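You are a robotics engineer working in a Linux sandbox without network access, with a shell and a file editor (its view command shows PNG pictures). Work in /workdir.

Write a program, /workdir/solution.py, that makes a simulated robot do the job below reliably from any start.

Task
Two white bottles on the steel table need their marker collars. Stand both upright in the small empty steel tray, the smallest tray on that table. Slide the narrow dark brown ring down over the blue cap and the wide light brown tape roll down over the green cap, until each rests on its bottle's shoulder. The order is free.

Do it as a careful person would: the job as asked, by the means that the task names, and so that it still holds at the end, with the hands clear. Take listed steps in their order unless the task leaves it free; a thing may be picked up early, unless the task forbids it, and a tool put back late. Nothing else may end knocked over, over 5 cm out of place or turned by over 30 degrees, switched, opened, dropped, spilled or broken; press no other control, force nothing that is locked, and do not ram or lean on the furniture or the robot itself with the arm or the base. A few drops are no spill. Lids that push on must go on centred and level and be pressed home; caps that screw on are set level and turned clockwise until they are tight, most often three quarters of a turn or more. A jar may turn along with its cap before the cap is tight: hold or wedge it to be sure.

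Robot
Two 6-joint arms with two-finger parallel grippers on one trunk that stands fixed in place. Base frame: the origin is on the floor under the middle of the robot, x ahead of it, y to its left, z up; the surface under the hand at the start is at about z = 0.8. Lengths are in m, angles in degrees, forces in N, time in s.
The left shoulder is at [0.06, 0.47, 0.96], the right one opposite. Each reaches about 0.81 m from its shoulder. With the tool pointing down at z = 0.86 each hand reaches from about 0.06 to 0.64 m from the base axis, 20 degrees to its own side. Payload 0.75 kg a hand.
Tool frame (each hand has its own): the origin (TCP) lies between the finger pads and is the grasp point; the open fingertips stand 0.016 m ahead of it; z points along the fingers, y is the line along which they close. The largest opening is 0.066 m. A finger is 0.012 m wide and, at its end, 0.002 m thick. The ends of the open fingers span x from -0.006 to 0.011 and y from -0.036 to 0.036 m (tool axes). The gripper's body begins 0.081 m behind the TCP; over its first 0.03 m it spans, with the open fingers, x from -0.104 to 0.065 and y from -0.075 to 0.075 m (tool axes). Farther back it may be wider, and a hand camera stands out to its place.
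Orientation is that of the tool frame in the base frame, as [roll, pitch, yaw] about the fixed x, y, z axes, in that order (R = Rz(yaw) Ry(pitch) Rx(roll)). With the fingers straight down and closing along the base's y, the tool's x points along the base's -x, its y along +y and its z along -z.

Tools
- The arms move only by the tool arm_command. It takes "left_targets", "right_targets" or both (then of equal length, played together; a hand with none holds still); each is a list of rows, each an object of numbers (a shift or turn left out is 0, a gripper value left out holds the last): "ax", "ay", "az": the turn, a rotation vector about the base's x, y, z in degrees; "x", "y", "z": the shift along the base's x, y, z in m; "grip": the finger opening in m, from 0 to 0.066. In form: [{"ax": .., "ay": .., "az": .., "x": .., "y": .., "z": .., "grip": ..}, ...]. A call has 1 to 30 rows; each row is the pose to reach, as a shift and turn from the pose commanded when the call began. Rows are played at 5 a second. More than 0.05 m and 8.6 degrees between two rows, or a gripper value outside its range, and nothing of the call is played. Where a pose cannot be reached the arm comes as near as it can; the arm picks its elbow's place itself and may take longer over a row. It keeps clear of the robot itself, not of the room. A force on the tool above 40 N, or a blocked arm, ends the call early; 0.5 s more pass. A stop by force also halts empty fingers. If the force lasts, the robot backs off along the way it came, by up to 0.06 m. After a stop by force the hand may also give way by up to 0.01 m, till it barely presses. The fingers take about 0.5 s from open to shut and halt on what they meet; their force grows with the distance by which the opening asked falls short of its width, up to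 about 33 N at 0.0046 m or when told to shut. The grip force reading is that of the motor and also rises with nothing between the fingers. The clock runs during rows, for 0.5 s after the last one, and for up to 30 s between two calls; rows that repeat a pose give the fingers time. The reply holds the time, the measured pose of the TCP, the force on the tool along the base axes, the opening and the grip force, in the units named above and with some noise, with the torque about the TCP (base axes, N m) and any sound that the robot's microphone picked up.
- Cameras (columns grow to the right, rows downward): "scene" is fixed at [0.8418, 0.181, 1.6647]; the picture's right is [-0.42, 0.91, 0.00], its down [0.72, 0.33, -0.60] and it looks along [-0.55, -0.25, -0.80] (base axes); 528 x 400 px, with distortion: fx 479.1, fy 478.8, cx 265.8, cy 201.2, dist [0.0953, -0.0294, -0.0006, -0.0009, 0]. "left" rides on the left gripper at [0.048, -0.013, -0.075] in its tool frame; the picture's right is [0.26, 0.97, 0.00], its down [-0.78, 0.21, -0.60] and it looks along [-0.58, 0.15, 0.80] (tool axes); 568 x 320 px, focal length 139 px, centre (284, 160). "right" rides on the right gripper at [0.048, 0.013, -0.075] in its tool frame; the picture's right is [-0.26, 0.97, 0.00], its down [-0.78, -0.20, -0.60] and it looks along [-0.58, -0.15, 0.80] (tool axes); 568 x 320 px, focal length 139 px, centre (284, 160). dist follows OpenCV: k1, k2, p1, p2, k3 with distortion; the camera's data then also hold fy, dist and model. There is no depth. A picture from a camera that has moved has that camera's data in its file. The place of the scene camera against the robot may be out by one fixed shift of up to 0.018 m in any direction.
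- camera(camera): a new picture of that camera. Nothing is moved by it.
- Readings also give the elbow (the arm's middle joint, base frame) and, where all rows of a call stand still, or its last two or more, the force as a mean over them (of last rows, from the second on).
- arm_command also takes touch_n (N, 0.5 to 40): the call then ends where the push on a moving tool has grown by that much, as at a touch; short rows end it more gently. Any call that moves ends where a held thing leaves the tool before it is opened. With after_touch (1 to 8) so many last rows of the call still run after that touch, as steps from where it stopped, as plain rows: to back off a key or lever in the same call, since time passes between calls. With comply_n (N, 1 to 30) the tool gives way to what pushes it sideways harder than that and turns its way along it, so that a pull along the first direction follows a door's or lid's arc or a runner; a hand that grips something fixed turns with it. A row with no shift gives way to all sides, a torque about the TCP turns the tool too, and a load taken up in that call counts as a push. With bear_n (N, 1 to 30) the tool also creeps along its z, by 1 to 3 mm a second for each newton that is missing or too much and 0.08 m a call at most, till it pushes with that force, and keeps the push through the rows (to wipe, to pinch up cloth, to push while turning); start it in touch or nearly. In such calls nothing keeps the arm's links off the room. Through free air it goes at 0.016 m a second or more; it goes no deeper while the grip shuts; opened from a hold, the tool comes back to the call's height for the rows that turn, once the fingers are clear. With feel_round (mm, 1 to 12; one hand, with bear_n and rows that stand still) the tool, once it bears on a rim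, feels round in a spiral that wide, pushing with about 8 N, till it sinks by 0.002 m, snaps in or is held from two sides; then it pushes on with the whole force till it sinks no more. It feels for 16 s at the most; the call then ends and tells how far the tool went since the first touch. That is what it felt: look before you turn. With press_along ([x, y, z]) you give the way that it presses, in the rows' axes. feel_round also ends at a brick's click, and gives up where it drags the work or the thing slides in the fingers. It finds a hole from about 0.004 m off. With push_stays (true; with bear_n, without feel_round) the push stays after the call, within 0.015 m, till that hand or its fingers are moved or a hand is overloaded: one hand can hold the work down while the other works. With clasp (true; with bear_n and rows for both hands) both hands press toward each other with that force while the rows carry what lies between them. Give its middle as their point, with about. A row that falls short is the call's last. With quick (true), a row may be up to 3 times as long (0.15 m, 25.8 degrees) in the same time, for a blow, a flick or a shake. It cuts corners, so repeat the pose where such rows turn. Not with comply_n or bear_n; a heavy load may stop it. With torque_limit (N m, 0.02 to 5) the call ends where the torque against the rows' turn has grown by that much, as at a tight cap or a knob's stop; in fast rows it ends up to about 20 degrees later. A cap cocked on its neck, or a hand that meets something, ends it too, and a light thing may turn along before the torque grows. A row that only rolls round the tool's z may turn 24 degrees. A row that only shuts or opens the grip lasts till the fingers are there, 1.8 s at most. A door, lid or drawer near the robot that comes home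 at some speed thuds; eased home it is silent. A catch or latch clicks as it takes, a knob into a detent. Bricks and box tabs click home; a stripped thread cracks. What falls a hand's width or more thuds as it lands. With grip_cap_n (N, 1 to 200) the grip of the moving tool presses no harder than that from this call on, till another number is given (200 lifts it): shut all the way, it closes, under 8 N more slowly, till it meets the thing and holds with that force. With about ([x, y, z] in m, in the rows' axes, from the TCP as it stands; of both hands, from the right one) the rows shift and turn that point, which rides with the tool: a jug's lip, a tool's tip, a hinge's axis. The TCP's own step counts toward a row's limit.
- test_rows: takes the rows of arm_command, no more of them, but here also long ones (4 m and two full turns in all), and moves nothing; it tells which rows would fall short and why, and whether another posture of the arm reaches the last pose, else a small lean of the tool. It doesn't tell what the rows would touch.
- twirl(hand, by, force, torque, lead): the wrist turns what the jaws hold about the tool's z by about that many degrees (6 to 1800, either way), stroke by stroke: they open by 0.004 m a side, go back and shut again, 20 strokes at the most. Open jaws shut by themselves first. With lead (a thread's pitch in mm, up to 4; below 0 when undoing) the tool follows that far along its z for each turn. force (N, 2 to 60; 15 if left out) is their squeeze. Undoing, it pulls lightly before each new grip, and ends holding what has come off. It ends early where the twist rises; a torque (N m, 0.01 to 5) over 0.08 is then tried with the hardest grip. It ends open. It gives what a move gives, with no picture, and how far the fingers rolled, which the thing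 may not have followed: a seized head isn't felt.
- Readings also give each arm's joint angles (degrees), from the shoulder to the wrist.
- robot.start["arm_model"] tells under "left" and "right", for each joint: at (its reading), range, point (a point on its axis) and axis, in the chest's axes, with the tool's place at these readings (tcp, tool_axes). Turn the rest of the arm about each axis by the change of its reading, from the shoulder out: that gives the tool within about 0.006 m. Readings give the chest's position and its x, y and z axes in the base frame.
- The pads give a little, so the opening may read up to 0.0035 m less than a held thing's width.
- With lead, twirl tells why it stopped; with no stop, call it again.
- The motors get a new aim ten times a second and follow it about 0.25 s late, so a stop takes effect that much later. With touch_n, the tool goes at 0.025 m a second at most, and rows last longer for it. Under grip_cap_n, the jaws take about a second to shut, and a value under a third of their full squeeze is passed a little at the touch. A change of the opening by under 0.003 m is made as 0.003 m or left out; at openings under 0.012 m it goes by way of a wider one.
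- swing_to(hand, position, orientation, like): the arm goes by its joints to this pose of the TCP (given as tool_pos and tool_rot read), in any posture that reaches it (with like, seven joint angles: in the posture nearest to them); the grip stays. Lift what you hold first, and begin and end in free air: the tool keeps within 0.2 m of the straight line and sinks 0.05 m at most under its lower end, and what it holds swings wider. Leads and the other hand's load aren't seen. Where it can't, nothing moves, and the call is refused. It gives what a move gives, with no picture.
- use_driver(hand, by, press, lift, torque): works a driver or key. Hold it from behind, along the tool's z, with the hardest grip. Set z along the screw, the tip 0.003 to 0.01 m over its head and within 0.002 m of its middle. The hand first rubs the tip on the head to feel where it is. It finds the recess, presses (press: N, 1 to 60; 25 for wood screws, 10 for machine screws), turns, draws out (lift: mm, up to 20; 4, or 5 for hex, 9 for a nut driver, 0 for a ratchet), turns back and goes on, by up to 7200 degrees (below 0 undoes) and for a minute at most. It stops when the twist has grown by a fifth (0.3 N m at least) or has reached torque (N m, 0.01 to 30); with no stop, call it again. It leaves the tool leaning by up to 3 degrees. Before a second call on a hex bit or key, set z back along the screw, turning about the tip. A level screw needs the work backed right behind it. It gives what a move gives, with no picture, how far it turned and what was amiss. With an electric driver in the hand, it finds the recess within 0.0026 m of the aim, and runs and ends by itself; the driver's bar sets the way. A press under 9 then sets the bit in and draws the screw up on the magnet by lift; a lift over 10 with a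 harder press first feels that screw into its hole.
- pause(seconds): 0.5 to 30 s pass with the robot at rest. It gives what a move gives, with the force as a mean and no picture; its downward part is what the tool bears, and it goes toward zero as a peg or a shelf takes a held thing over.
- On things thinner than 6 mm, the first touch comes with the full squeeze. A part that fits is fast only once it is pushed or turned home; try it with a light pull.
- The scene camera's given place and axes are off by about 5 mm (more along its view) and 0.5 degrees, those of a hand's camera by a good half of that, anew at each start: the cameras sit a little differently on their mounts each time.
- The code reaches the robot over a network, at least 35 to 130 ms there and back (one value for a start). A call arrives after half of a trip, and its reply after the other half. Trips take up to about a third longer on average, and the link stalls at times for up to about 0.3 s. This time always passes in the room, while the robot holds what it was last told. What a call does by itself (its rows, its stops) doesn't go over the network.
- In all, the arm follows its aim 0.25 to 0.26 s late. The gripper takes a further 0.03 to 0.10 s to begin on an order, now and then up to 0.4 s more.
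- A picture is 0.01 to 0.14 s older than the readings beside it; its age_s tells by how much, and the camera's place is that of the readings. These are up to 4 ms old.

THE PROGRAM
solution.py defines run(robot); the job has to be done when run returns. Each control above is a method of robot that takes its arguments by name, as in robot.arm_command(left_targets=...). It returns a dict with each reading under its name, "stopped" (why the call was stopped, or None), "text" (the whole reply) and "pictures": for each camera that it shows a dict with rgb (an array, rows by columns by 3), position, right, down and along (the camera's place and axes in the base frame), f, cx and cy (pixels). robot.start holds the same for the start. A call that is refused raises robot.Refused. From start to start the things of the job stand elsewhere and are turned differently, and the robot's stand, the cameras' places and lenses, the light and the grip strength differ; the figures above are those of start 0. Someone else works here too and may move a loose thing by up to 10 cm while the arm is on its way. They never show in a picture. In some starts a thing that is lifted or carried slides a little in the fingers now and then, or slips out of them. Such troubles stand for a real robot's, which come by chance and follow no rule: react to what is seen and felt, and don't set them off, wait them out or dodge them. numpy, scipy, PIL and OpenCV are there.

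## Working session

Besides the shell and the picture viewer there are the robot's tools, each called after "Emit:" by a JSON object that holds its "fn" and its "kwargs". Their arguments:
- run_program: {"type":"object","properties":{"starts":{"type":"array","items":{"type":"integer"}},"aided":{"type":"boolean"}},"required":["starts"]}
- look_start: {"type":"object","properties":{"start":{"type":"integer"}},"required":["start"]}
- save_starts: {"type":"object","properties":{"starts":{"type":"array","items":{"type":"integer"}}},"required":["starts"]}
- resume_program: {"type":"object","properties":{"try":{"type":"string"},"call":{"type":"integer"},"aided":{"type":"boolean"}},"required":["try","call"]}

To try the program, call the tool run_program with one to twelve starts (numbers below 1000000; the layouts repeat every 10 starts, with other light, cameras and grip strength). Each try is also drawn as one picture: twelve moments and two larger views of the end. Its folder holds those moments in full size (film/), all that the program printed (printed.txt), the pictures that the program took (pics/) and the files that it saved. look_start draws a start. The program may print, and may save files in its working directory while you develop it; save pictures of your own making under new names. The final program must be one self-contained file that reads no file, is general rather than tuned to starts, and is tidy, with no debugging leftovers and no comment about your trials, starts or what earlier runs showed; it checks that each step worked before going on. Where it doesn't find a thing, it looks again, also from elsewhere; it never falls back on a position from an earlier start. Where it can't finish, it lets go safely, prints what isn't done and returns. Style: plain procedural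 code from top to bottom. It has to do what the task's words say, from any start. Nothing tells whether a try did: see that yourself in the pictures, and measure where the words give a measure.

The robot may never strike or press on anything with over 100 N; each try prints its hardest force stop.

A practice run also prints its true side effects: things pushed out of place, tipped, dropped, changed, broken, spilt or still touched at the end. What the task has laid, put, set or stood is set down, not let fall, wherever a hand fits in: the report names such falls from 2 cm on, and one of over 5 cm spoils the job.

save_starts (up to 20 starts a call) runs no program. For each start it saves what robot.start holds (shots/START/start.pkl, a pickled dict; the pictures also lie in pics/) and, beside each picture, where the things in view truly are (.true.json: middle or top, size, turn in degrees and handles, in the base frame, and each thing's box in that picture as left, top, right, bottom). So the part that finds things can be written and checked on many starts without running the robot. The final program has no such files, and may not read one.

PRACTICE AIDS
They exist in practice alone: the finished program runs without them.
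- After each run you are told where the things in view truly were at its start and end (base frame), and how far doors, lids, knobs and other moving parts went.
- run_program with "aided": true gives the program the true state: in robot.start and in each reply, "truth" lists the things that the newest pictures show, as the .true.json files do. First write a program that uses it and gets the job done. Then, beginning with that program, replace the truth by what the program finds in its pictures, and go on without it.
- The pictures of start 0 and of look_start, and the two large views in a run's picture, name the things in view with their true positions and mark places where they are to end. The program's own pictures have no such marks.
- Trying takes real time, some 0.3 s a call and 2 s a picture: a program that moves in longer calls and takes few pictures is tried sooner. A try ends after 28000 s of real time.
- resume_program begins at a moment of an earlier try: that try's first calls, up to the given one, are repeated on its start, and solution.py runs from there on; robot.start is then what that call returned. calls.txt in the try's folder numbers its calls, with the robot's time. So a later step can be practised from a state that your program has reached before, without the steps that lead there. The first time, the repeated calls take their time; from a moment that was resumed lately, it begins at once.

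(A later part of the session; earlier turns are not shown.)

View /workdir/v/all_left.png

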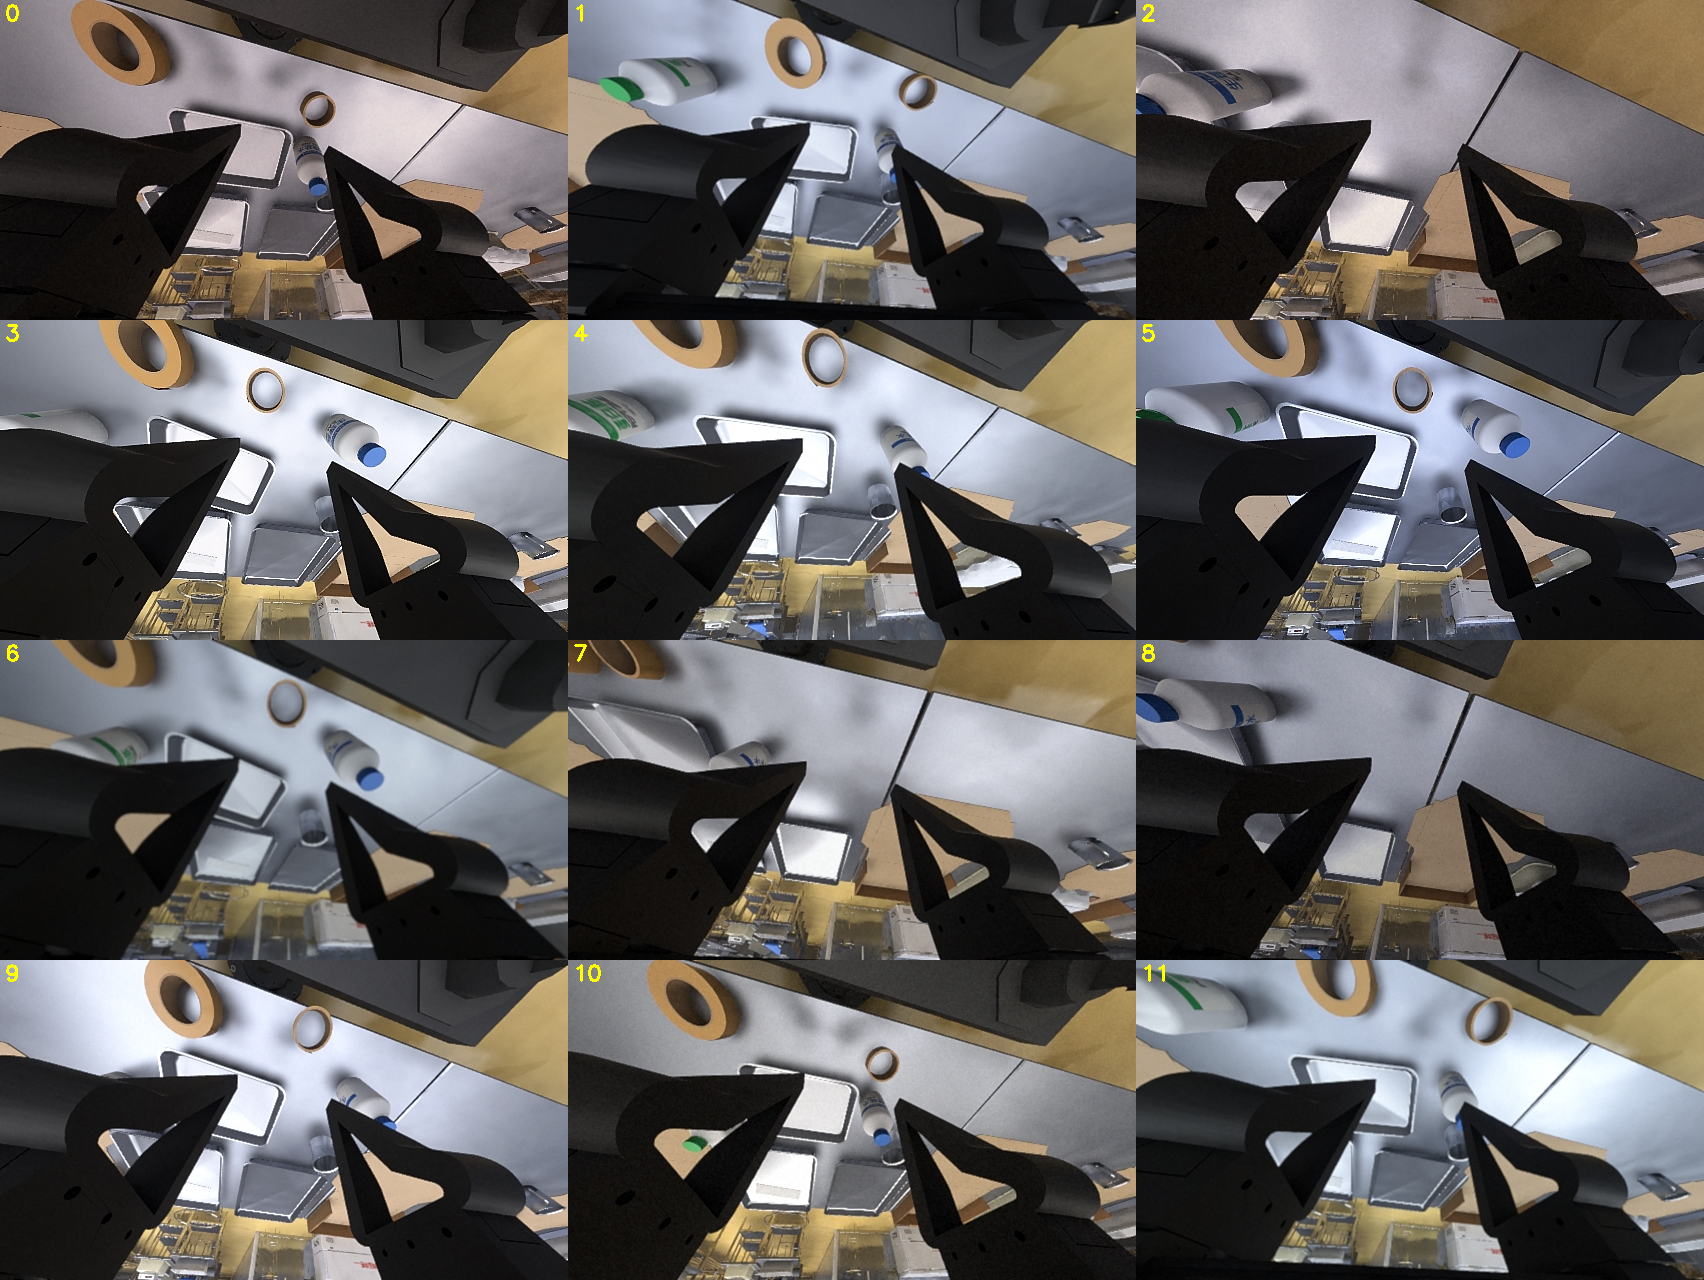

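```bash
cd /workdir; python3 -c "
import pickle,numpy as np,cv2,json
def crop(s,cam,name,sz=400):
    d=pickle.load(open(f'shots/{s}/start.pkl','rb'))
    im=d['pictures'][cam]['rgb'][:,:,::-1]
    for t in json.load(open(f'shots/{s}/pics/000_{cam}.true.json'))['things']:
        if t['name']==name:
            l,tp,r,b=t['box']; cx,cy=(l+r)/2,(tp+b)/2; h=max(r-l,b-tp)*0.6
            k=sz/(2*h)
            M=np.array([[k,0,sz/2-k*cx],[0,k,sz/2-k*cy]])
            return cv2.warpAffine(im,M,(sz,sz),flags=cv2.INTER_CUBIC)
    return np.zeros((sz,sz,3),np.uint8)
N=['saline bottle','peptone bottle','nearly spent tape roll','spare tape roll']
rows=[np.hstack([crop(s,c,n) for n in N]) for s,c in ((13,'scene'),(16,'scene'),(3,'left'))]
cv2.imwrite('v/z.png',np.vstack(rows))
"
```

```text
(no output)
```

View /workdir/v/z.png

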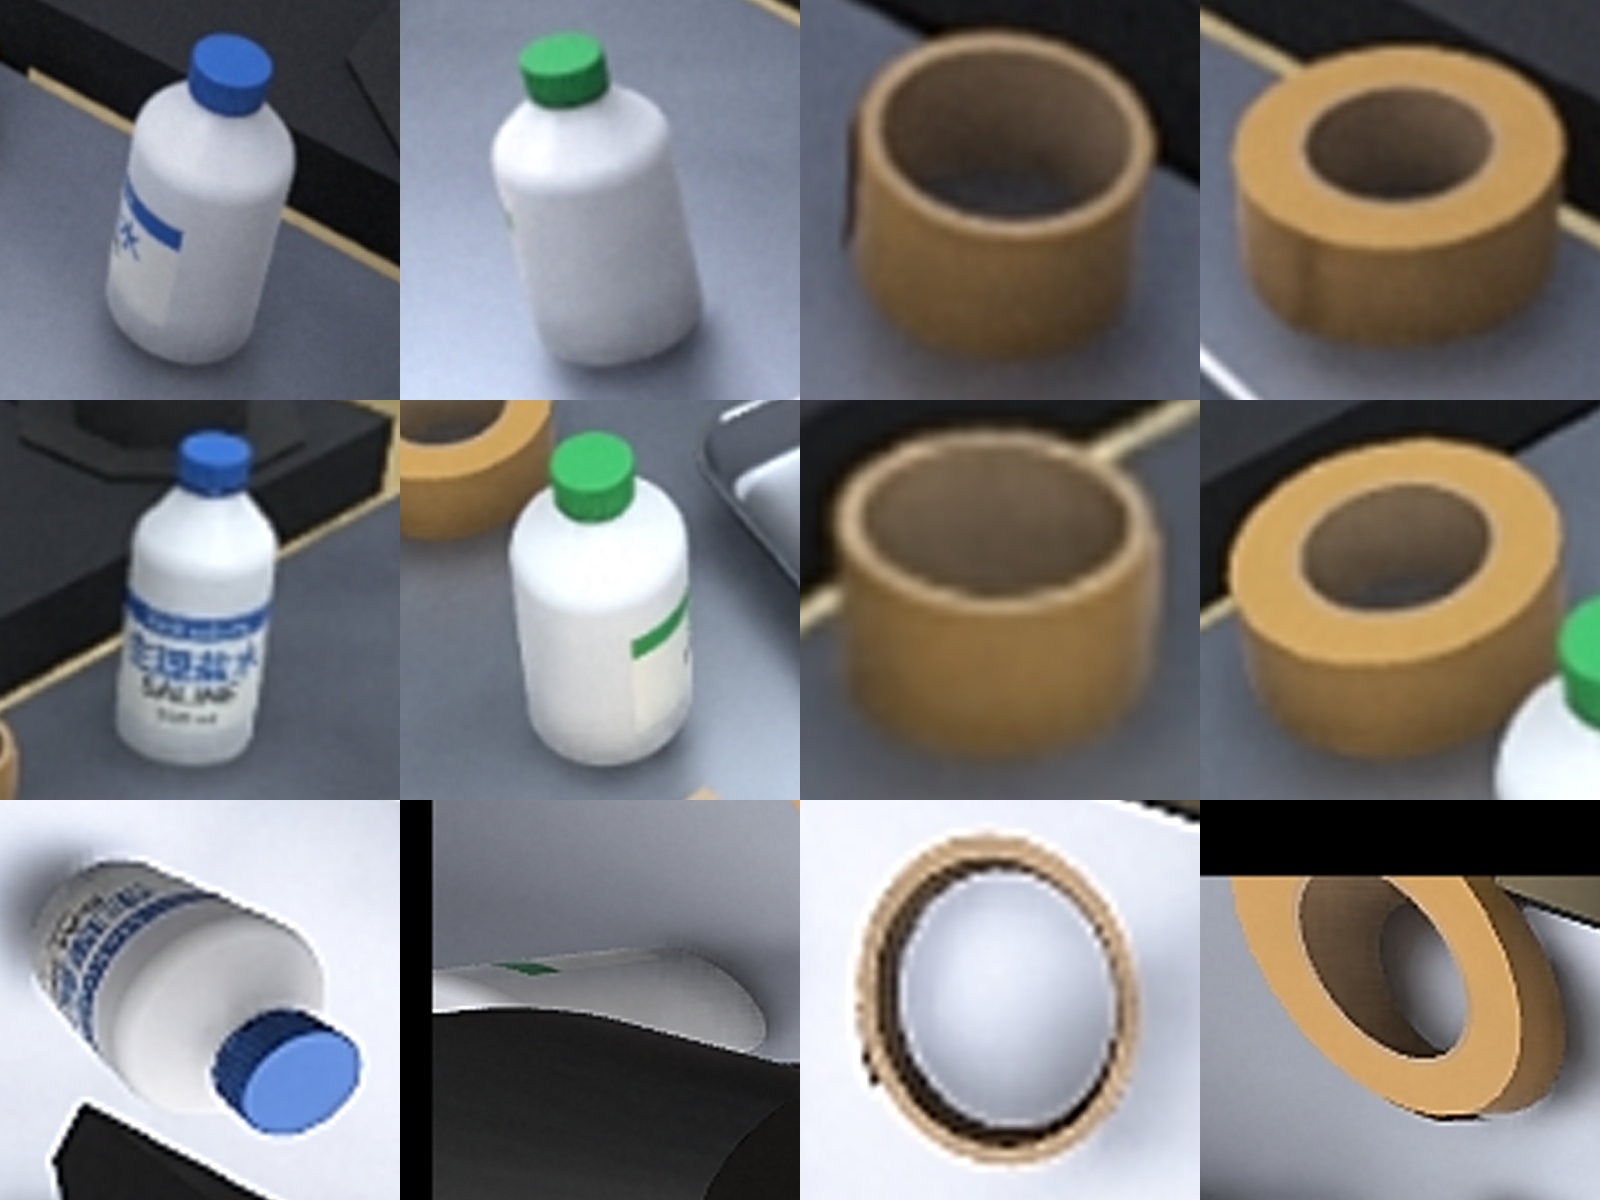

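```bash
cd /workdir; cat > dev.py <<'EOF'
import pickle,json,numpy as np,cv2,glob,os
def load(s):
    d=pickle.load(open(f'/workdir/shots/{s}/start.pkl','rb'))
    th={}
    for c in ('scene','left','right'):
        for t in json.load(open(f'/workdir/shots/{s}/pics/000_{c}.true.json'))['things']: th[t['name']]=t
    return d,th
def proj(p,X):
    X=np.atleast_2d(X)-np.array(p['position'])
    z=X@np.array(p['along']); x=X@np.array(p['right'])/z; y=X@np.array(p['down'])/z
    if p.get('dist') is not None:
        k1,k2,p1,p2,k3=p['dist']; r=x*x+y*y; g=1+k1*r+k2*r*r+k3*r**3
        x,y=x*g+2*p1*x*y+p2*(r+2*x*x), y*g+p1*(r+2*y*y)+2*p2*x*y
    return np.stack([p['cx']+p['f']*x,p['cy']+p.get('fy',p['f'])*y],1)
def circ(c,r,z,n=60):
    a=np.linspace(0,2*np.pi,n)
    return np.stack([c[0]+r*np.cos(a),c[1]+r*np.sin(a),np.full(n,z)],1)
def tile(ims,cols):
    h=max(i.shape[0] for i in ims); w=max(i.shape[1] for i in ims)
    ims=[cv2.copyMakeBorder(i,0,h-i.shape[0],0,w-i.shape[1],0) for i in ims]
    while len(ims)%cols: ims.append(np.zeros_like(ims[0]))
    return np.vstack([np.hstack(ims[i:i+cols]) for i in range(0,len(ims),cols)])
EOF
python3 -c "
from dev import *
ims=[]
# orthographic-like side view: vertical plane through the axis facing the camera
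for s,n in ((16,'saline bottle'),(9,'peptone bottle'),(2,'saline bottle'),(8,'peptone bottle')):
    d,th=load(s); p=d['pictures']['scene']; c=np.array(th[n]['centre'])
    v=c-p['position']; el=np.degrees(np.arctan2(-v[2],np.hypot(*v[:2]))); v[2]=0; v/=np.linalg.norm(v); u=np.array([v[1],-v[0],0])
    a,z=np.meshgrid(np.arange(-200,200)*0.0003,1.04-np.arange(900)*0.0003)
    X=c*[1,1,0]+a.reshape(-1,1)*u+z.reshape(-1,1)*[0,0,1]
    q=proj(p,X).reshape(900,400,2).astype(np.float32)-0.5
    im=cv2.remap(p['rgb'][:,:,::-1],q,None,cv2.INTER_CUBIC)
    for k in range(0,28): 
        y=int(k*0.01/0.0003); cv2.line(im,(0,y),(15,y),(0,0,255),1); cv2.putText(im,'%.2f'%(1.04-k*0.01),(16,y+4),0,0.35,(0,0,255))
        for j in range(-6,7): im[y:y+2,int(200+j*0.01/0.0003):int(200+j*0.01/0.0003)+2]=(0,0,255)
    print(el)
    ims.append(im)
cv2.imwrite('v/z.png',tile(ims,4))
"
```

```text
30.244786556726595
29.536870341400196
33.45935413382373
31.13333448698801
```

View /workdir/v/z.png

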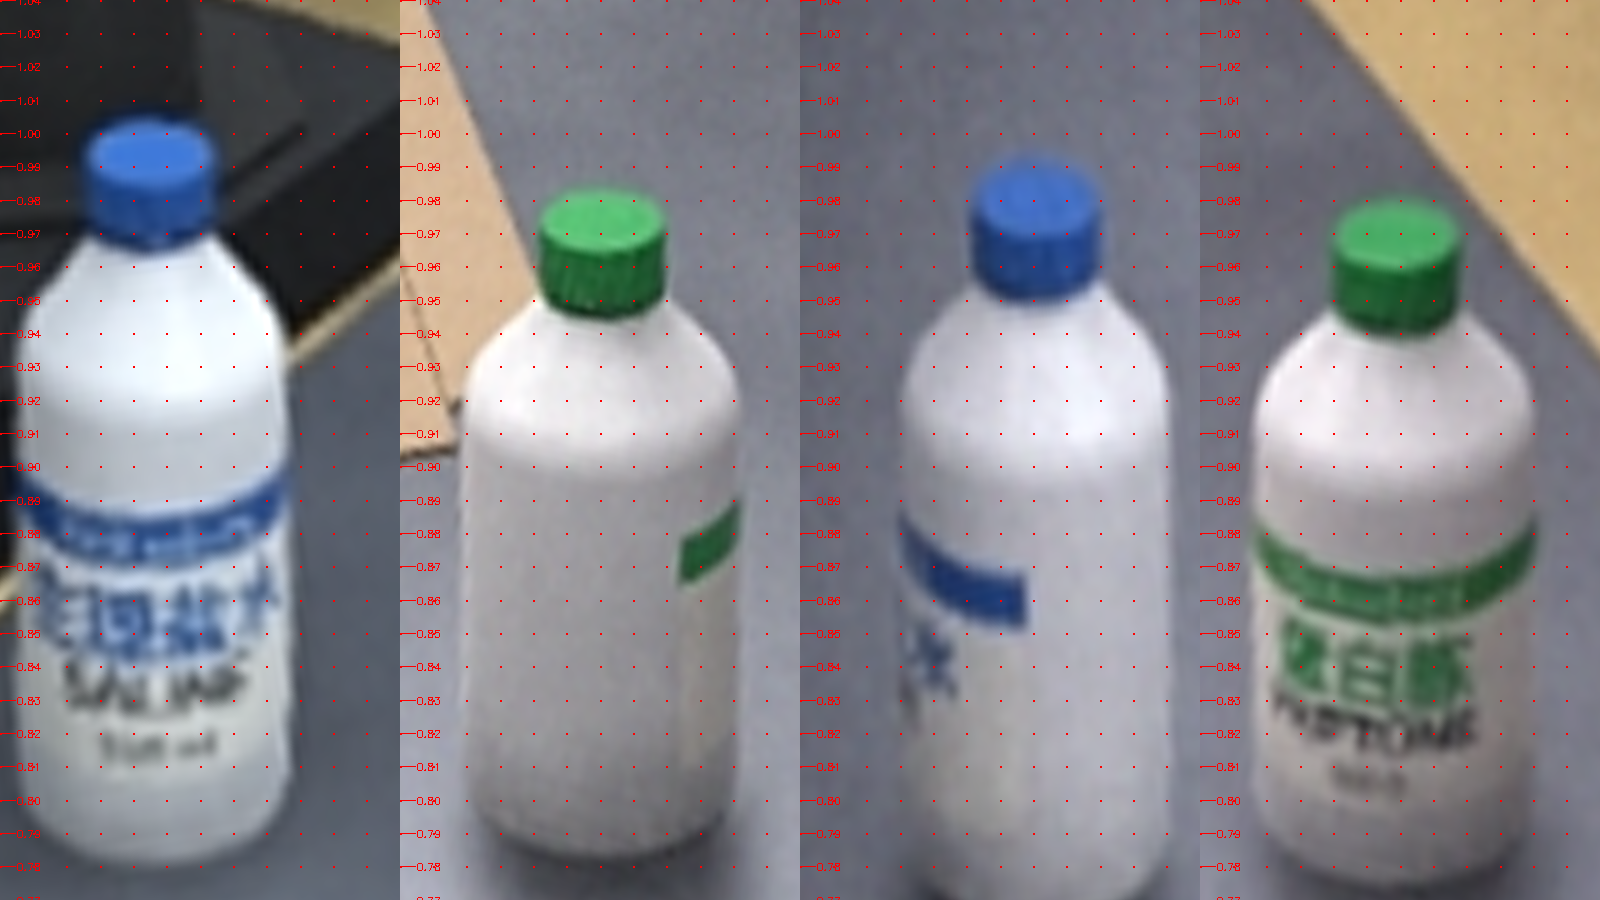

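```bash
cd /workdir; cat > exp_base.py <<'EOF'
import pickle, time
import numpy as np, cv2
from scipy.spatial.transform import Rotation as Rot
np.set_printoptions(precision=4, suppress=True, linewidth=200)
LOG=[]
S={}
SH={'left':np.array([0.06,0.47,0.96]),'right':np.array([0.06,-0.47,0.96])}
def note(tag,r):
    LOG.append((tag,r))
    if 'left_tool_pos' in r: S['r']=r
    t=r.get('truth')
    if t:
        if isinstance(t,dict): t=t.get('things',[])
        for x in t: S.setdefault('th',{})[x['name']]=x
    return r
def pose(h):
    r=S['r']; return np.array(r[h+'_tool_pos']),Rot.from_euler('xyz',r[h+'_tool_rot'],degrees=True).as_matrix()
def ori(a,t):
    a,t=np.radians([a,t]); z=np.array([np.sin(t)*np.cos(a),np.sin(t)*np.sin(a),-np.cos(t)]); y=np.array([-np.sin(a),np.cos(a),0])
    return np.stack([np.cross(y,z),y,z],1)
def az(h,p): return np.degrees(np.arctan2(p[1]-SH[h][1],p[0]-SH[h][0]))
def show(tag,h,p=None,R=None):
    r=S['r']; q,Q=pose(h)
    e='' if p is None else 'err %s %s'%(np.round((q-p)*1000,1),np.round(Rot.from_matrix(Q@R.T).as_rotvec(degrees=True),1))
    print('%-10s t=%.1f'%(tag,r['time']),q,e,'F',r[h+'_wrist_force'],'w',r[h+'_grip_width'],r[h+'_grasp_force'],r['stopped'] or '')
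def move(robot,h,p,R,grip=None,step=0.035,tag='move',hold=0,**kw):
    q,Q=pose(h); p=np.array(p,float); d=p-q; w=Rot.from_matrix(R@Q.T).as_rotvec(degrees=True)
    n=int(max(1,np.ceil(np.linalg.norm(d)/step),np.ceil(np.linalg.norm(w)/7)))
    rows=[]
    for s in list(np.arange(1,n+1)/n)+[1]*hold:
        row=dict(zip(('x','y','z','ax','ay','az'),map(float,np.r_[d*s,w*s])))
        if grip is not None: row['grip']=grip
        rows.append(row)
    r=note(tag,robot.arm_command(**{h+'_targets':rows},**kw)); show(tag,h,p,R); return r
def grip(robot,h,g,**kw):
    r=note('grip',robot.arm_command(**{h+'_targets':[{'grip':g}]},**kw)); show('grip',h); return r
def cam(robot,c,tag=''):
    return note('cam '+c+' '+tag,robot.camera(camera=c))
def tr(n):
    t=S['th'][n]; print('    truth',n,t['centre'],'tilt',t.get('tilt'),t.get('foot_top_z'),t['yaw']); return np.array(t['centre'])
def run(robot):
    note('start',robot.start)
    try: main(robot)
    finally: pickle.dump(LOG,open('log.pkl','wb'))
EOF
cat exp_base.py > solution.py; cat >> solution.py <<'EOF'
def main(robot):
    print(robot.start['truth'])
    for h,n,top,sg in (('left','saline bottle',0.99,1),('right','peptone bottle',0.97,-1)):
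        c=tr(n); R=ori(az(h,c),20)
        r=move(robot,h,[c[0],c[1],top+0.10],R)
        if sg==1: print(r['text'],r.keys(),r['pictures'].keys())
        r=cam(robot,h)
        if sg==1: print(r['text'],r.keys(),r['pictures'].keys())
        c=tr(n)
        move(robot,h,[c[0],c[1],top+0.04],R)
        move(robot,h,[c[0],c[1],top+0.04],R)
        move(robot,h,[c[0],c[1],top+0.04],R)
        cam(robot,h); cam(robot,'scene')
        move(robot,h,[c[0],c[1],top-0.004],R,step=0.015)
        move(robot,h,[c[0],c[1],top-0.004],R,step=0.015)
        cam(robot,h); tr(n)
        grip(robot,h,0)
        cam(robot,h); tr(n)
        move(robot,h,[c[0],c[1],top+0.07],R,step=0.015,hold=2)
        cam(robot,h); tr(n)
        t=np.array(S['th']['steel tray']['top'])+[-0.035,sg*0.075,0]
        R=ori(az(h,t),20)
        move(robot,h,[t[0],t[1],top+0.07],R,step=0.02,hold=2)
        cam(robot,h); cam(robot,'scene'); tr(n)
        for z in (0.02,0.012,0.006,0.0,-0.004,-0.004):
            move(robot,h,[t[0],t[1],top+z],R,step=0.015,hold=2)
        cam(robot,h); tr(n)
        grip(robot,h,0.066)
        cam(robot,h); tr(n)
        move(robot,h,[t[0],t[1],top+0.07],R,step=0.02)
        cam(robot,h); tr(n)
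        move(robot,h,[0.28,sg*0.3,1.12],ori(-sg*30,0))
        cam(robot,h); cam(robot,'scene')
EOF
```

```text
(no output)
```

Emit:
{"fn": "run_program", "kwargs": {"starts": [0], "aided": true}}

```text
start 0: the program ran to its end; ended at 55 s after 62 calls; force stops 0; side effects: none; picture: runs/002_start0/film.png
truly, at the start (base frame, m): saline bottle middle [0.438, 0.214, 0.895], turned -86.0 degrees; steel tray top [0.5, -0.003, 0.804], turned -90.0 degrees; nearly spent tape roll middle [0.312, 0.203, 0.824], turned -70.0 degrees; peptone bottle middle [0.565, -0.229, 0.885], turned -85.0 degrees; spare tape roll middle [0.281, -0.219, 0.824], turned 37.0 degrees; steel freezing tray middle [0.5, -0.003, 0.821], turned -90.0 degrees
truly, at the end (base frame, m): saline bottle middle [0.469, 0.072, 0.899], turned -96.0 degrees; steel tray top [0.5, -0.003, 0.804], turned -90.0 degrees; nearly spent tape roll middle [0.312, 0.203, 0.824], turned -70.0 degrees; peptone bottle middle [0.466, -0.077, 0.889], turned -67.0 degrees; spare tape roll middle [0.281, -0.219, 0.824], turned 37.0 degrees; steel cup middle [0.607, 0.339, 0.851], turned 5.0 degrees
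truly, parts that move: third carton left flap turns from 90 (shut) to 0 (open) degrees: -0 at the start, -0 to -0 on the way, -0 at the end
0.0659 0.0 
    truth peptone bottle [0.565, -0.229, 0.885] tilt 0 [0.8, 0.97] -85.0
move       t=30.4 [ 0.5679 -0.2293  0.9929] err [  2.9  -0.3 -17.1] [-0.6  1.6  0.3] F [22.5, 10.7, 2.9] w 0.0659 0.0 
move       t=31.2 [ 0.5656 -0.2292  1.0099] err [ 0.6 -0.2 -0.1] [ 0.3 -0.2 -0.1] F [18.1, 7.5, 0.5] w 0.0659 0.0 
move       t=32.0 [ 0.565  -0.228   1.0101] err [0.  1.  0.1] [ 0.3 -0.2 -0.1] F [17.3, 8.4, 2.1] w 0.0659 0.1 
move       t=33.6 [ 0.5622 -0.2293  0.9718] err [-2.8 -0.3  5.8] [-0.3 -0.3  0.3] F [15.4, 8.4, 4.0] w 0.0659 0.1 
move       t=34.5 [ 0.5626 -0.2292  0.9718] err [-2.4 -0.2  5.8] [ 0.  -0.4  0.1] F [-2.4, -0.5, -0.4] w 0.0659 0.0 
    truth peptone bottle [0.565, -0.229, 0.885] tilt 0 [0.8, 0.97] -85.0
grip       t=36.1 [ 0.5628 -0.2292  0.9719]  F [9.2, 4.6, 3.9] w 0.037 33.0 
    truth peptone bottle [0.565, -0.228, 0.885] tilt 0 [0.8, 0.97] -85.0
move       t=38.2 [ 0.5651 -0.2286  1.037 ] err [ 0.1  0.4 -3. ] [-0.1  0.   0.1] F [-23.2, -10.5, -15.2] w 0.037 33.1 
    truth peptone bottle [0.566, -0.228, 0.95] tilt 1 [0.865, 1.036] -85.0
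move       t=41.3 [ 0.4662 -0.0806  1.0407] err [ 1.2 -2.6  0.7] [-0.   0.3 -0.3] F [-17.5, -17.4, -14.6] w 0.037 32.7 
    truth peptone bottle [0.467, -0.08, 0.954] tilt 1 [0.868, 1.039] -67.0
move       t=43.4 [ 0.4659 -0.0786  0.9857] err [ 0.9 -0.6 -4.3] [-0.3  0.3 -0.1] F [8.8, 7.1, 1.8] w 0.037 33.1 
move       t=44.6 [ 0.4652 -0.0787  0.9775] err [ 0.2 -0.7 -4.5] [-0.3  0.2  0.1] F [7.0, 6.4, -2.3] w 0.037 32.7 
move       t=45.8 [ 0.4655 -0.077   0.9767] err [0.5 1.  0.7] [-0.  -0.   0.1] F [11.1, 10.0, 0.3] w 0.037 32.7 
move       t=47.0 [ 0.4651 -0.0773  0.9763] err [0.1 0.7 6.3] [ 0.6 -0.6  0. ] F [14.7, 13.5, 6.3] w 0.037 33.0 
move       t=48.2 [ 0.4652 -0.0771  0.9762] err [ 0.2  0.9 10.2] [ 0.9 -0.9 -0.1] F [10.5, 9.9, 11.8] w 0.037 33.3 
move       t=49.5 [ 0.4652 -0.0772  0.9762] err [ 0.2  0.8 10.2] [ 1.  -0.9 -0. ] F [-3.6, -4.1, 5.3] w 0.037 33.1 
    truth peptone bottle [0.466, -0.076, 0.889] tilt 0 [0.804, 0.975] -67.0
grip       t=50.6 [ 0.4643 -0.0782  0.9703]  F [-0.2, -0.5, 4.4] w 0.0659 0.1 
    truth peptone bottle [0.466, -0.077, 0.889] tilt 0 [0.804, 0.974] -67.0
move       t=52.1 [ 0.4638 -0.0786  1.0366] err [-1.2 -0.6 -3.4] [-0.1  0.3 -0.1] F [-16.4, -15.3, -8.6] w 0.0659 0.0 
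    truth peptone bottle [0.466, -0.077, 0.889] tilt 0 [0.804, 0.974] -67.0
move       t=54.6 [ 0.2853 -0.2926  1.1225] err [5.3 7.4 2.5] [-0.1 -0.1  0.7] F [8.1, 7.8, 4.7] w 0.0659 0.1
```

```bash
cd /workdir; ls runs/002_start0 runs/002_start0/pics | head -40; cut -c1-400 runs/002_start0/printed.txt | head -90 | grep -v "^right_\|^chest"; head -8 runs/002_start0/calls.txt | cut -c1-200
```

```text
runs/002_start0:
calls.txt
film
film.png
log.pkl
pics
printed.txt
solution.py

runs/002_start0/pics:
000_left.json
000_left.png
000_right.json
000_right.png
000_scene.json
000_scene.png
002_left.json
002_left.png
006_left.json
006_left.png
007_scene.json
007_scene.png
010_left.json
010_left.png
012_left.json
012_left.png
015_left.json
015_left.png
017_left.json
017_left.png
018_scene.json
018_scene.png
026_left.json
026_left.png
028_left.json
028_left.png
031_left.json
031_left.png
033_left.json
033_left.png
[{'name': 'saline bottle', 'centre': [0.438, 0.214, 0.895], 'size': [0.08, 0.08, 0.19], 'yaw': -86.0, 'tilt': 0, 'foot_top_z': [0.8, 0.99]}, {'name': 'steel tray', 'top': [0.5, -0.003, 0.804], 'size': [0.29, 0.21], 'yaw': -90.0}, {'name': 'nearly spent tape roll', 'centre': [0.312, 0.203, 0.824], 'size': [0.082, 0.08, 0.048], 'yaw': -70.0, 'tilt': 0, 'foot_top_z': [0.8, 0.848]}, {'name': 'peptone 
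    truth saline bottle [0.438, 0.214, 0.895] tilt 0 [0.8, 0.99] -86.0
move       t=2.0 [0.4416 0.2131 1.0795] err [  3.6  -0.9 -10.5] [ 0.3  2.2 -0. ] F [16.4, -12.3, 7.3] w 0.0659 0.0 
time: 2.0
left_tool_pos: [0.4416, 0.2131, 1.0795]
left_tool_rot: [-179.0, 18.0, 146.2]
left_wrist_force: [16.4, -12.3, 7.3]
left_moment: [0.3, 0.32, 0.02]
left_grip_width: 0.0659
left_grasp_force: 0.0
left_joint angles: [33.4, 7.6, 0.0, 78.5, 1.2, 75.9, -0.7]
left_elbow: [0.1427, 0.4161, 1.2491]
left joints allow a turn about the tool's z of: [170.0, -170.0]
taken dict_keys(['stopped', 'text', 'taken', 'truth', 'pictures']) dict_keys(['left'])
    truth saline bottle [0.438, 0.214, 0.895] tilt 0 [0.8, 0.99] -86.0
move       t=3.1 [0.4361 0.2158 1.0323] err [-1.9  1.8  2.3] [-0.4  0.1 -0. ] F [15.7, -10.0, 5.0] w 0.0659 0.0 
move       t=4.0 [0.4364 0.2154 1.0319] err [-1.6  1.4  1.9] [-0.1 -0.4 -0.1] F [3.4, -1.4, -1.6] w 0.0659 0.1 
move       t=4.8 [0.4357 0.2146 1.0322] err [-2.3  0.6  2.2] [-0.1 -0.4 -0.2] F [-7.6, 4.3, -7.5] w 0.0659 0.0 
move       t=6.4 [0.4382 0.2126 0.9984] err [ 0.2 -1.4 12.4] [-0.8 -1.3 -0.2] F [1.2, -2.0, 7.0] w 0.0659 0.1 
move       t=7.3 [0.4381 0.2133 0.9857] err [ 0.1 -0.7 -0.3] [ 0.  -0.1  0.1] F [0.1, -0.7, 5.9] w 0.0659 0.1 
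    truth saline bottle [0.438, 0.214, 0.895] tilt 0 [0.8, 0.99] -86.0
grip       t=8.6 [0.4378 0.2134 0.9846]  F [-7.2, 1.9, 1.5] w 0.037 33.2 
    truth saline bottle [0.439, 0.215, 0.895] tilt 1 [0.8, 0.991] -86.0
move       t=10.9 [0.4385 0.2144 1.0363] err [  0.5   0.4 -23.7] [1.5 2.6 0.1] F [-4.7, 2.8, -14.7] w 0.037 32.9 
    truth saline bottle [0.437, 0.218, 0.947] tilt 2 [0.85, 1.044] -85.0
move       t=13.7 [0.4642 0.0728 1.0686] err [-0.8  0.8  8.6] [-0.7 -0.7  0.4] F [-20.6, 21.6, -17.9] w 0.037 33.3 
    truth saline bottle [0.468, 0.073, 0.979] tilt 2 [0.882, 1.076] -95.0
move       t=15.7 [0.4654 0.0705 1.0018] err [ 0.4 -1.5 -8.2] [0.5 0.5 0. ] F [12.8, -13.4, 2.1] w 0.037 33.7 
move       t=16.9 [0.465  0.0708 0.9924] err [ 0.  -1.2 -9.6] [ 0.6  0.6 -0.1] F [13.0, -14.5, -3.1] w 0.037 33.3 
move       t=18.1 [0.4656 0.0718 0.9899] err [ 0.6 -0.2 -6.1] [ 0.5  0.6 -0. ] F [22.8, -21.4, 0.3] w 0.037 32.6 
move       t=19.3 [0.4652 0.0729 0.9907] err [0.2 0.9 0.7] [-0.  -0.1 -0.1] F [21.1, -21.9, -0.9] w 0.037 33.1 
move       t=20.5 [0.4656 0.0724 0.9897] err [0.6 0.4 3.7] [-0.4 -0.5 -0.1] F [22.8, -19.8, 1.5] w 0.037 33.1 
move       t=21.7 [0.4652 0.0727 0.9897] err [0.2 0.7 3.7] [-0.3 -0.4 -0.1] F [-1.1, -0.6, -9.1] w 0.037 32.6 
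    truth saline bottle [0.468, 0.074, 0.9] tilt 1 [0.803, 0.996] -96.0
grip       t=22.8 [0.4648 0.0723 0.9914]  F [7.8, -8.8, -2.7] w 0.0659 0.1 
    truth saline bottle [0.469, 0.072, 0.899] tilt 0 [0.804, 0.994] -96.0
move       t=24.4 [0.4663 0.0729 1.0821] err [ 1.3  0.9 22.1] [-1.7 -1.9  0.4] F [-19.6, 19.7, -13.1] w 0.0659 0.1 
    truth saline bottle [0.469, 0.072, 0.899] tilt 0 [0.804, 0.994] -96.0
move       t=26.9 [0.2832 0.2946 1.1235] err [ 3.2 -5.4  3.5] [ 0.3  0.1 -0.8] F [9.3, -8.2, 6.4] w 0.0659 0.1 
    truth peptone bottle [0.565, -0.229, 0.885] tilt 0 [0.8, 0.97] -85.0
move       t=29.3 [ 0.5633 -0.2301  1.068 ] err [-1.7 -1.1 -2. ] [0.2 1.  0.2] F [-20.0, -9.9, -9.0] w 0.0659 0.0 
    truth peptone bottle [0.565, -0.229, 0.885] tilt 0 [0.8, 0.97] -85.0
move       t=30.4 [ 0.5679 -0.2293  0.9929] err [  2.9  -0.3 -17.1] [-0.6  1.6  0.3] F [22.5, 10.7, 2.9] w 0.0659 0.0 
move       t=31.2 [ 0.5656 -0.2292  1.0099] err [ 0.6 -0.2 -0.1] [ 0.3 -0.2 -0.1] F [18.1, 7.5, 0.5] w 0.0659 0.0 
move       t=32.0 [ 0.565  -0.228   1.0101] err [0.  1.  0.1] [ 0.3 -0.2 -0.1] F [17.3, 8.4, 2.1] w 0.0659 0.1 
move       t=33.6 [ 0.5622 -0.2293  0.9718] err [-2.8 -0.3  5.8] [-0.3 -0.3  0.3] F [15.4, 8.4, 4.0] w 0.0659 0.1 
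move       t=34.5 [ 0.5626 -0.2292  0.9718] err [-2.4 -0.2  5.8] [ 0.  -0.4  0.1] F [-2.4, -0.5, -0.4] w 0.0659 0.0 
    truth peptone bottle [0.565, -0.229, 0.885] tilt 0 [0.8, 0.97] -85.0
grip       t=36.1 [ 0.5628 -0.2292  0.9719]  F [9.2, 4.6, 3.9] w 0.037 33.0 
    truth peptone bottle [0.565, -0.228, 0.885] tilt 0 [0.8, 0.97] -85.0
move       t=38.2 [ 0.5651 -0.2286  1.037 ] err [ 0.1  0.4 -3. ] [-0.1  0.   0.1] F [-23.2, -10.5, -15.2] w 0.037 33.1 
    truth peptone bottle [0.566, -0.228, 0.95] tilt 1 [0.865, 1.036] -85.0
move       t=41.3 [ 0.4662 -0.0806  1.0407] err [ 1.2 -2.6  0.7] [-0.   0.3 -0.3] F [-17.5, -17.4, -14.6] w 0.037 32.7 
    truth peptone bottle [0.467, -0.08, 0.954] tilt 1 [0.868, 1.039] -67.0
move       t=43.4 [ 0.4659 -0.0786  0.9857] err [ 0.9 -0.6 -4.3] [-0.3  0.3 -0.1] F [8.8, 7.1, 1.8] w 0.037 33.1 
move       t=44.6 [ 0.4652 -0.0787  0.9775] err [ 0.2 -0.7 -4.5] [-0.3  0.2  0.1] F [7.0, 6.4, -2.3] w 0.037 32.7 
move       t=45.8 [ 0.4655 -0.077   0.9767] err [0.5 1.  0.7] [-0.  -0.   0.1] F [11.1, 10.0, 0.3] w 0.037 32.7 
move       t=47.0 [ 0.4651 -0.0773  0.9763] err [0.1 0.7 6.3] [ 0.6 -0.6  0. ] F [14.7, 13.5, 6.3] w 0.037 33.0 
move       t=48.2 [ 0.4652 -0.0771  0.9762] err [ 0.2  0.9 10.2] [ 0.9 -0.9 -0.1] F [10.5, 9.9, 11.8] w 0.037 33.3 
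move       t=49.5 [ 0.4652 -0.0772  0.9762] err [ 0.2  0.8 10.2] [ 1.  -0.9 -0. ] F [-3.6, -4.1, 5.3] w 0.037 33.1 
    truth peptone bottle [0.466, -0.076, 0.889] tilt 0 [0.804, 0.975] -67.0
grip       t=50.6 [ 0.4643 -0.0782  0.9703]  F [-0.2, -0.5, 4.4] w 0.0659 0.1 
    truth peptone bottle [0.466, -0.077, 0.889] tilt 0 [0.804, 0.974] -67.0
move       t=52.1 [ 0.4638 -0.0786  1.0366] err [-1.2 -0.6 -3.4] [-0.1  0.3 -0.1] F [-16.4, -15.3, -8.6] w 0.0659 0.0 
    truth peptone bottle [0.466, -0.077, 0.889] tilt 0 [0.804, 0.974] -67.0
move       t=54.6 [ 0.2853 -0.2926  1.1225] err [5.3 7.4 2.5] [-0.1 -0.1  0.7] F [8.1, 7.8, 4.7] w 0.0659 0.1 
1 2.0 s arm_command
2 2.1 s camera
3 3.1 s arm_command
4 4.0 s arm_command
5 4.8 s arm_command
6 4.9 s camera
7 5.0 s camera
8 6.4 s arm_command
```

View /workdir/runs/002_start0/film.png

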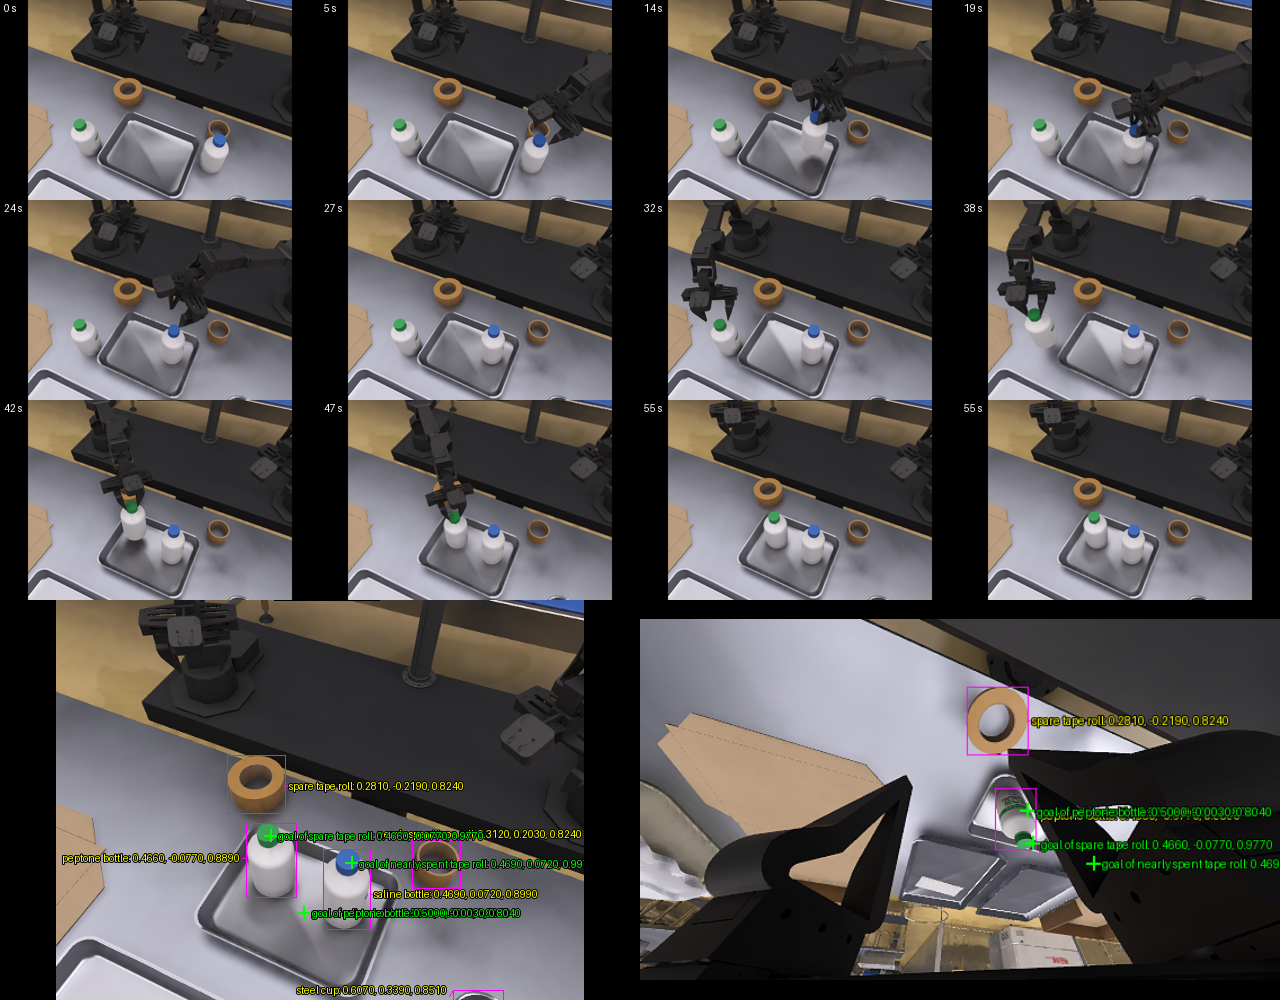

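```bash
cd /workdir; python3 -c "
from dev import *
fs=sorted(glob.glob('runs/002_start0/pics/*_left.png'))[1:]+sorted(glob.glob('runs/002_start0/pics/*_right.png'))[1:4]
ims=[]
for f in fs:
    im=cv2.imread(f); cv2.putText(im,os.path.basename(f),(5,20),0,0.6,(0,255,255),2); ims.append(im)
cv2.imwrite('v/z.png',tile(ims[:12],3))
"
```

```text
(no output)
```

View /workdir/v/z.png

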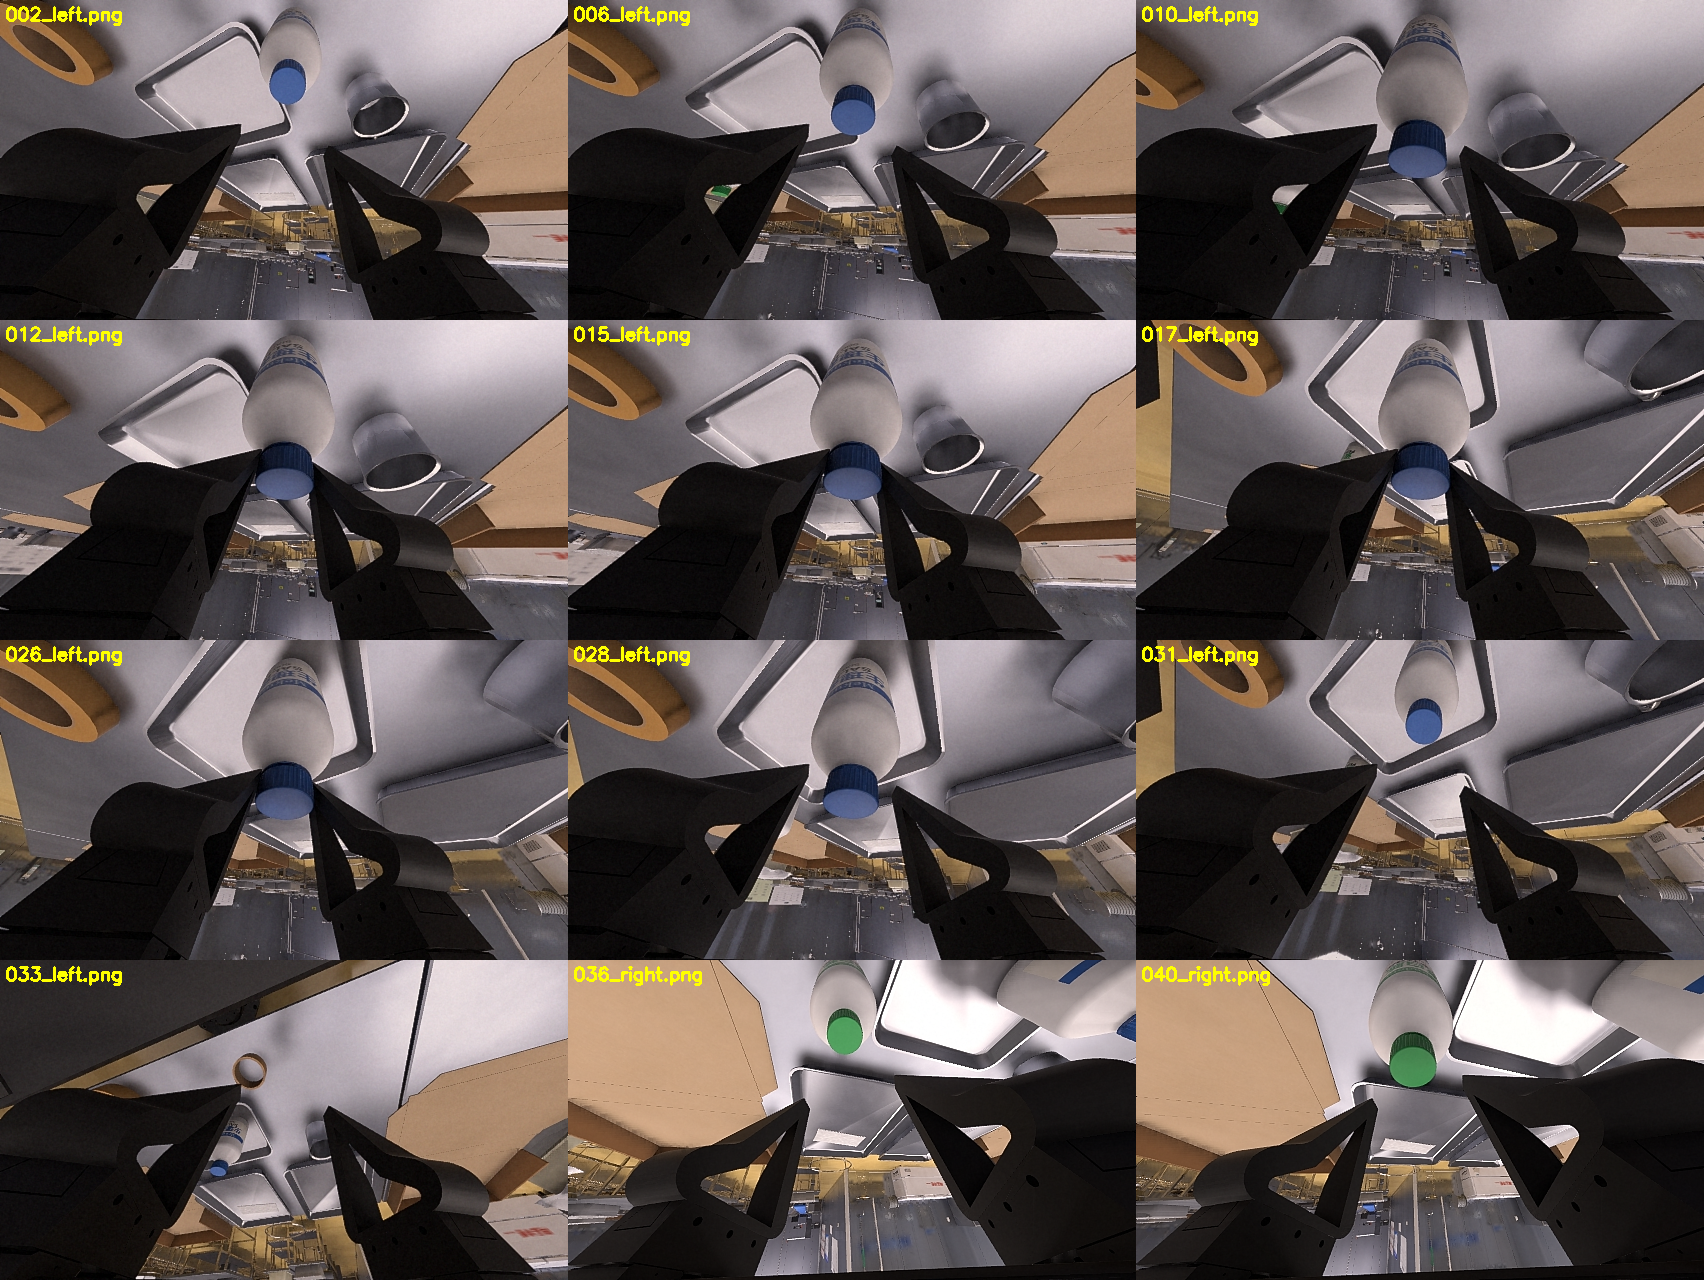

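```bash
cd /workdir; python3 - <<'EOF'
s=open('exp_base.py').read()
s=s.replace("r=note(tag,robot.arm_command(**{h+'_targets':rows},**kw)); show","r=note(tag,robot.arm_command(**{h+'_targets':rows},**kw)); r['rows']=rows; r['hand']=h; show")
open('exp_base.py','w').write(s)
EOF
cat exp_base.py > solution.py; cat >> solution.py <<'EOF'
def main(robot):
    rng=np.random.default_rng(1)
    for h,sg in (('left',1),('right',-1)):
        move(robot,h,[0.33,sg*0.40,1.15],ori(-sg*15,0))
    for h,sg in (('left',1),('right',-1)):
        for i in range(9):
            a=-sg*rng.uniform(0,35); t=rng.uniform(10,35); r=rng.uniform(0.33,0.53); z=rng.uniform(1.08,1.13)
            p=SH[h]*[1,1,0]+[r*np.cos(np.radians(a)),r*np.sin(np.radians(a)),z]; R=ori(a+rng.uniform(-20,20),t)
            move(robot,h,p,R,hold=2*(i%2))
            if i%3==0:
                x=note('pause',robot.pause(seconds=1)); x['hand']=h; x['rows']=[{}]; show('pause',h,p,R)
            for k in range(3):
                p=p+rng.normal(0,1,3)*(0.003,0.01,0.006)[k]
                move(robot,h,p,R,hold=2*(i%2))
        move(robot,h,[0.33,sg*0.40,1.15],ori(-sg*15,0))
    print('\n'*3+' '*1500)
EOF
```

```text
(no output)
```

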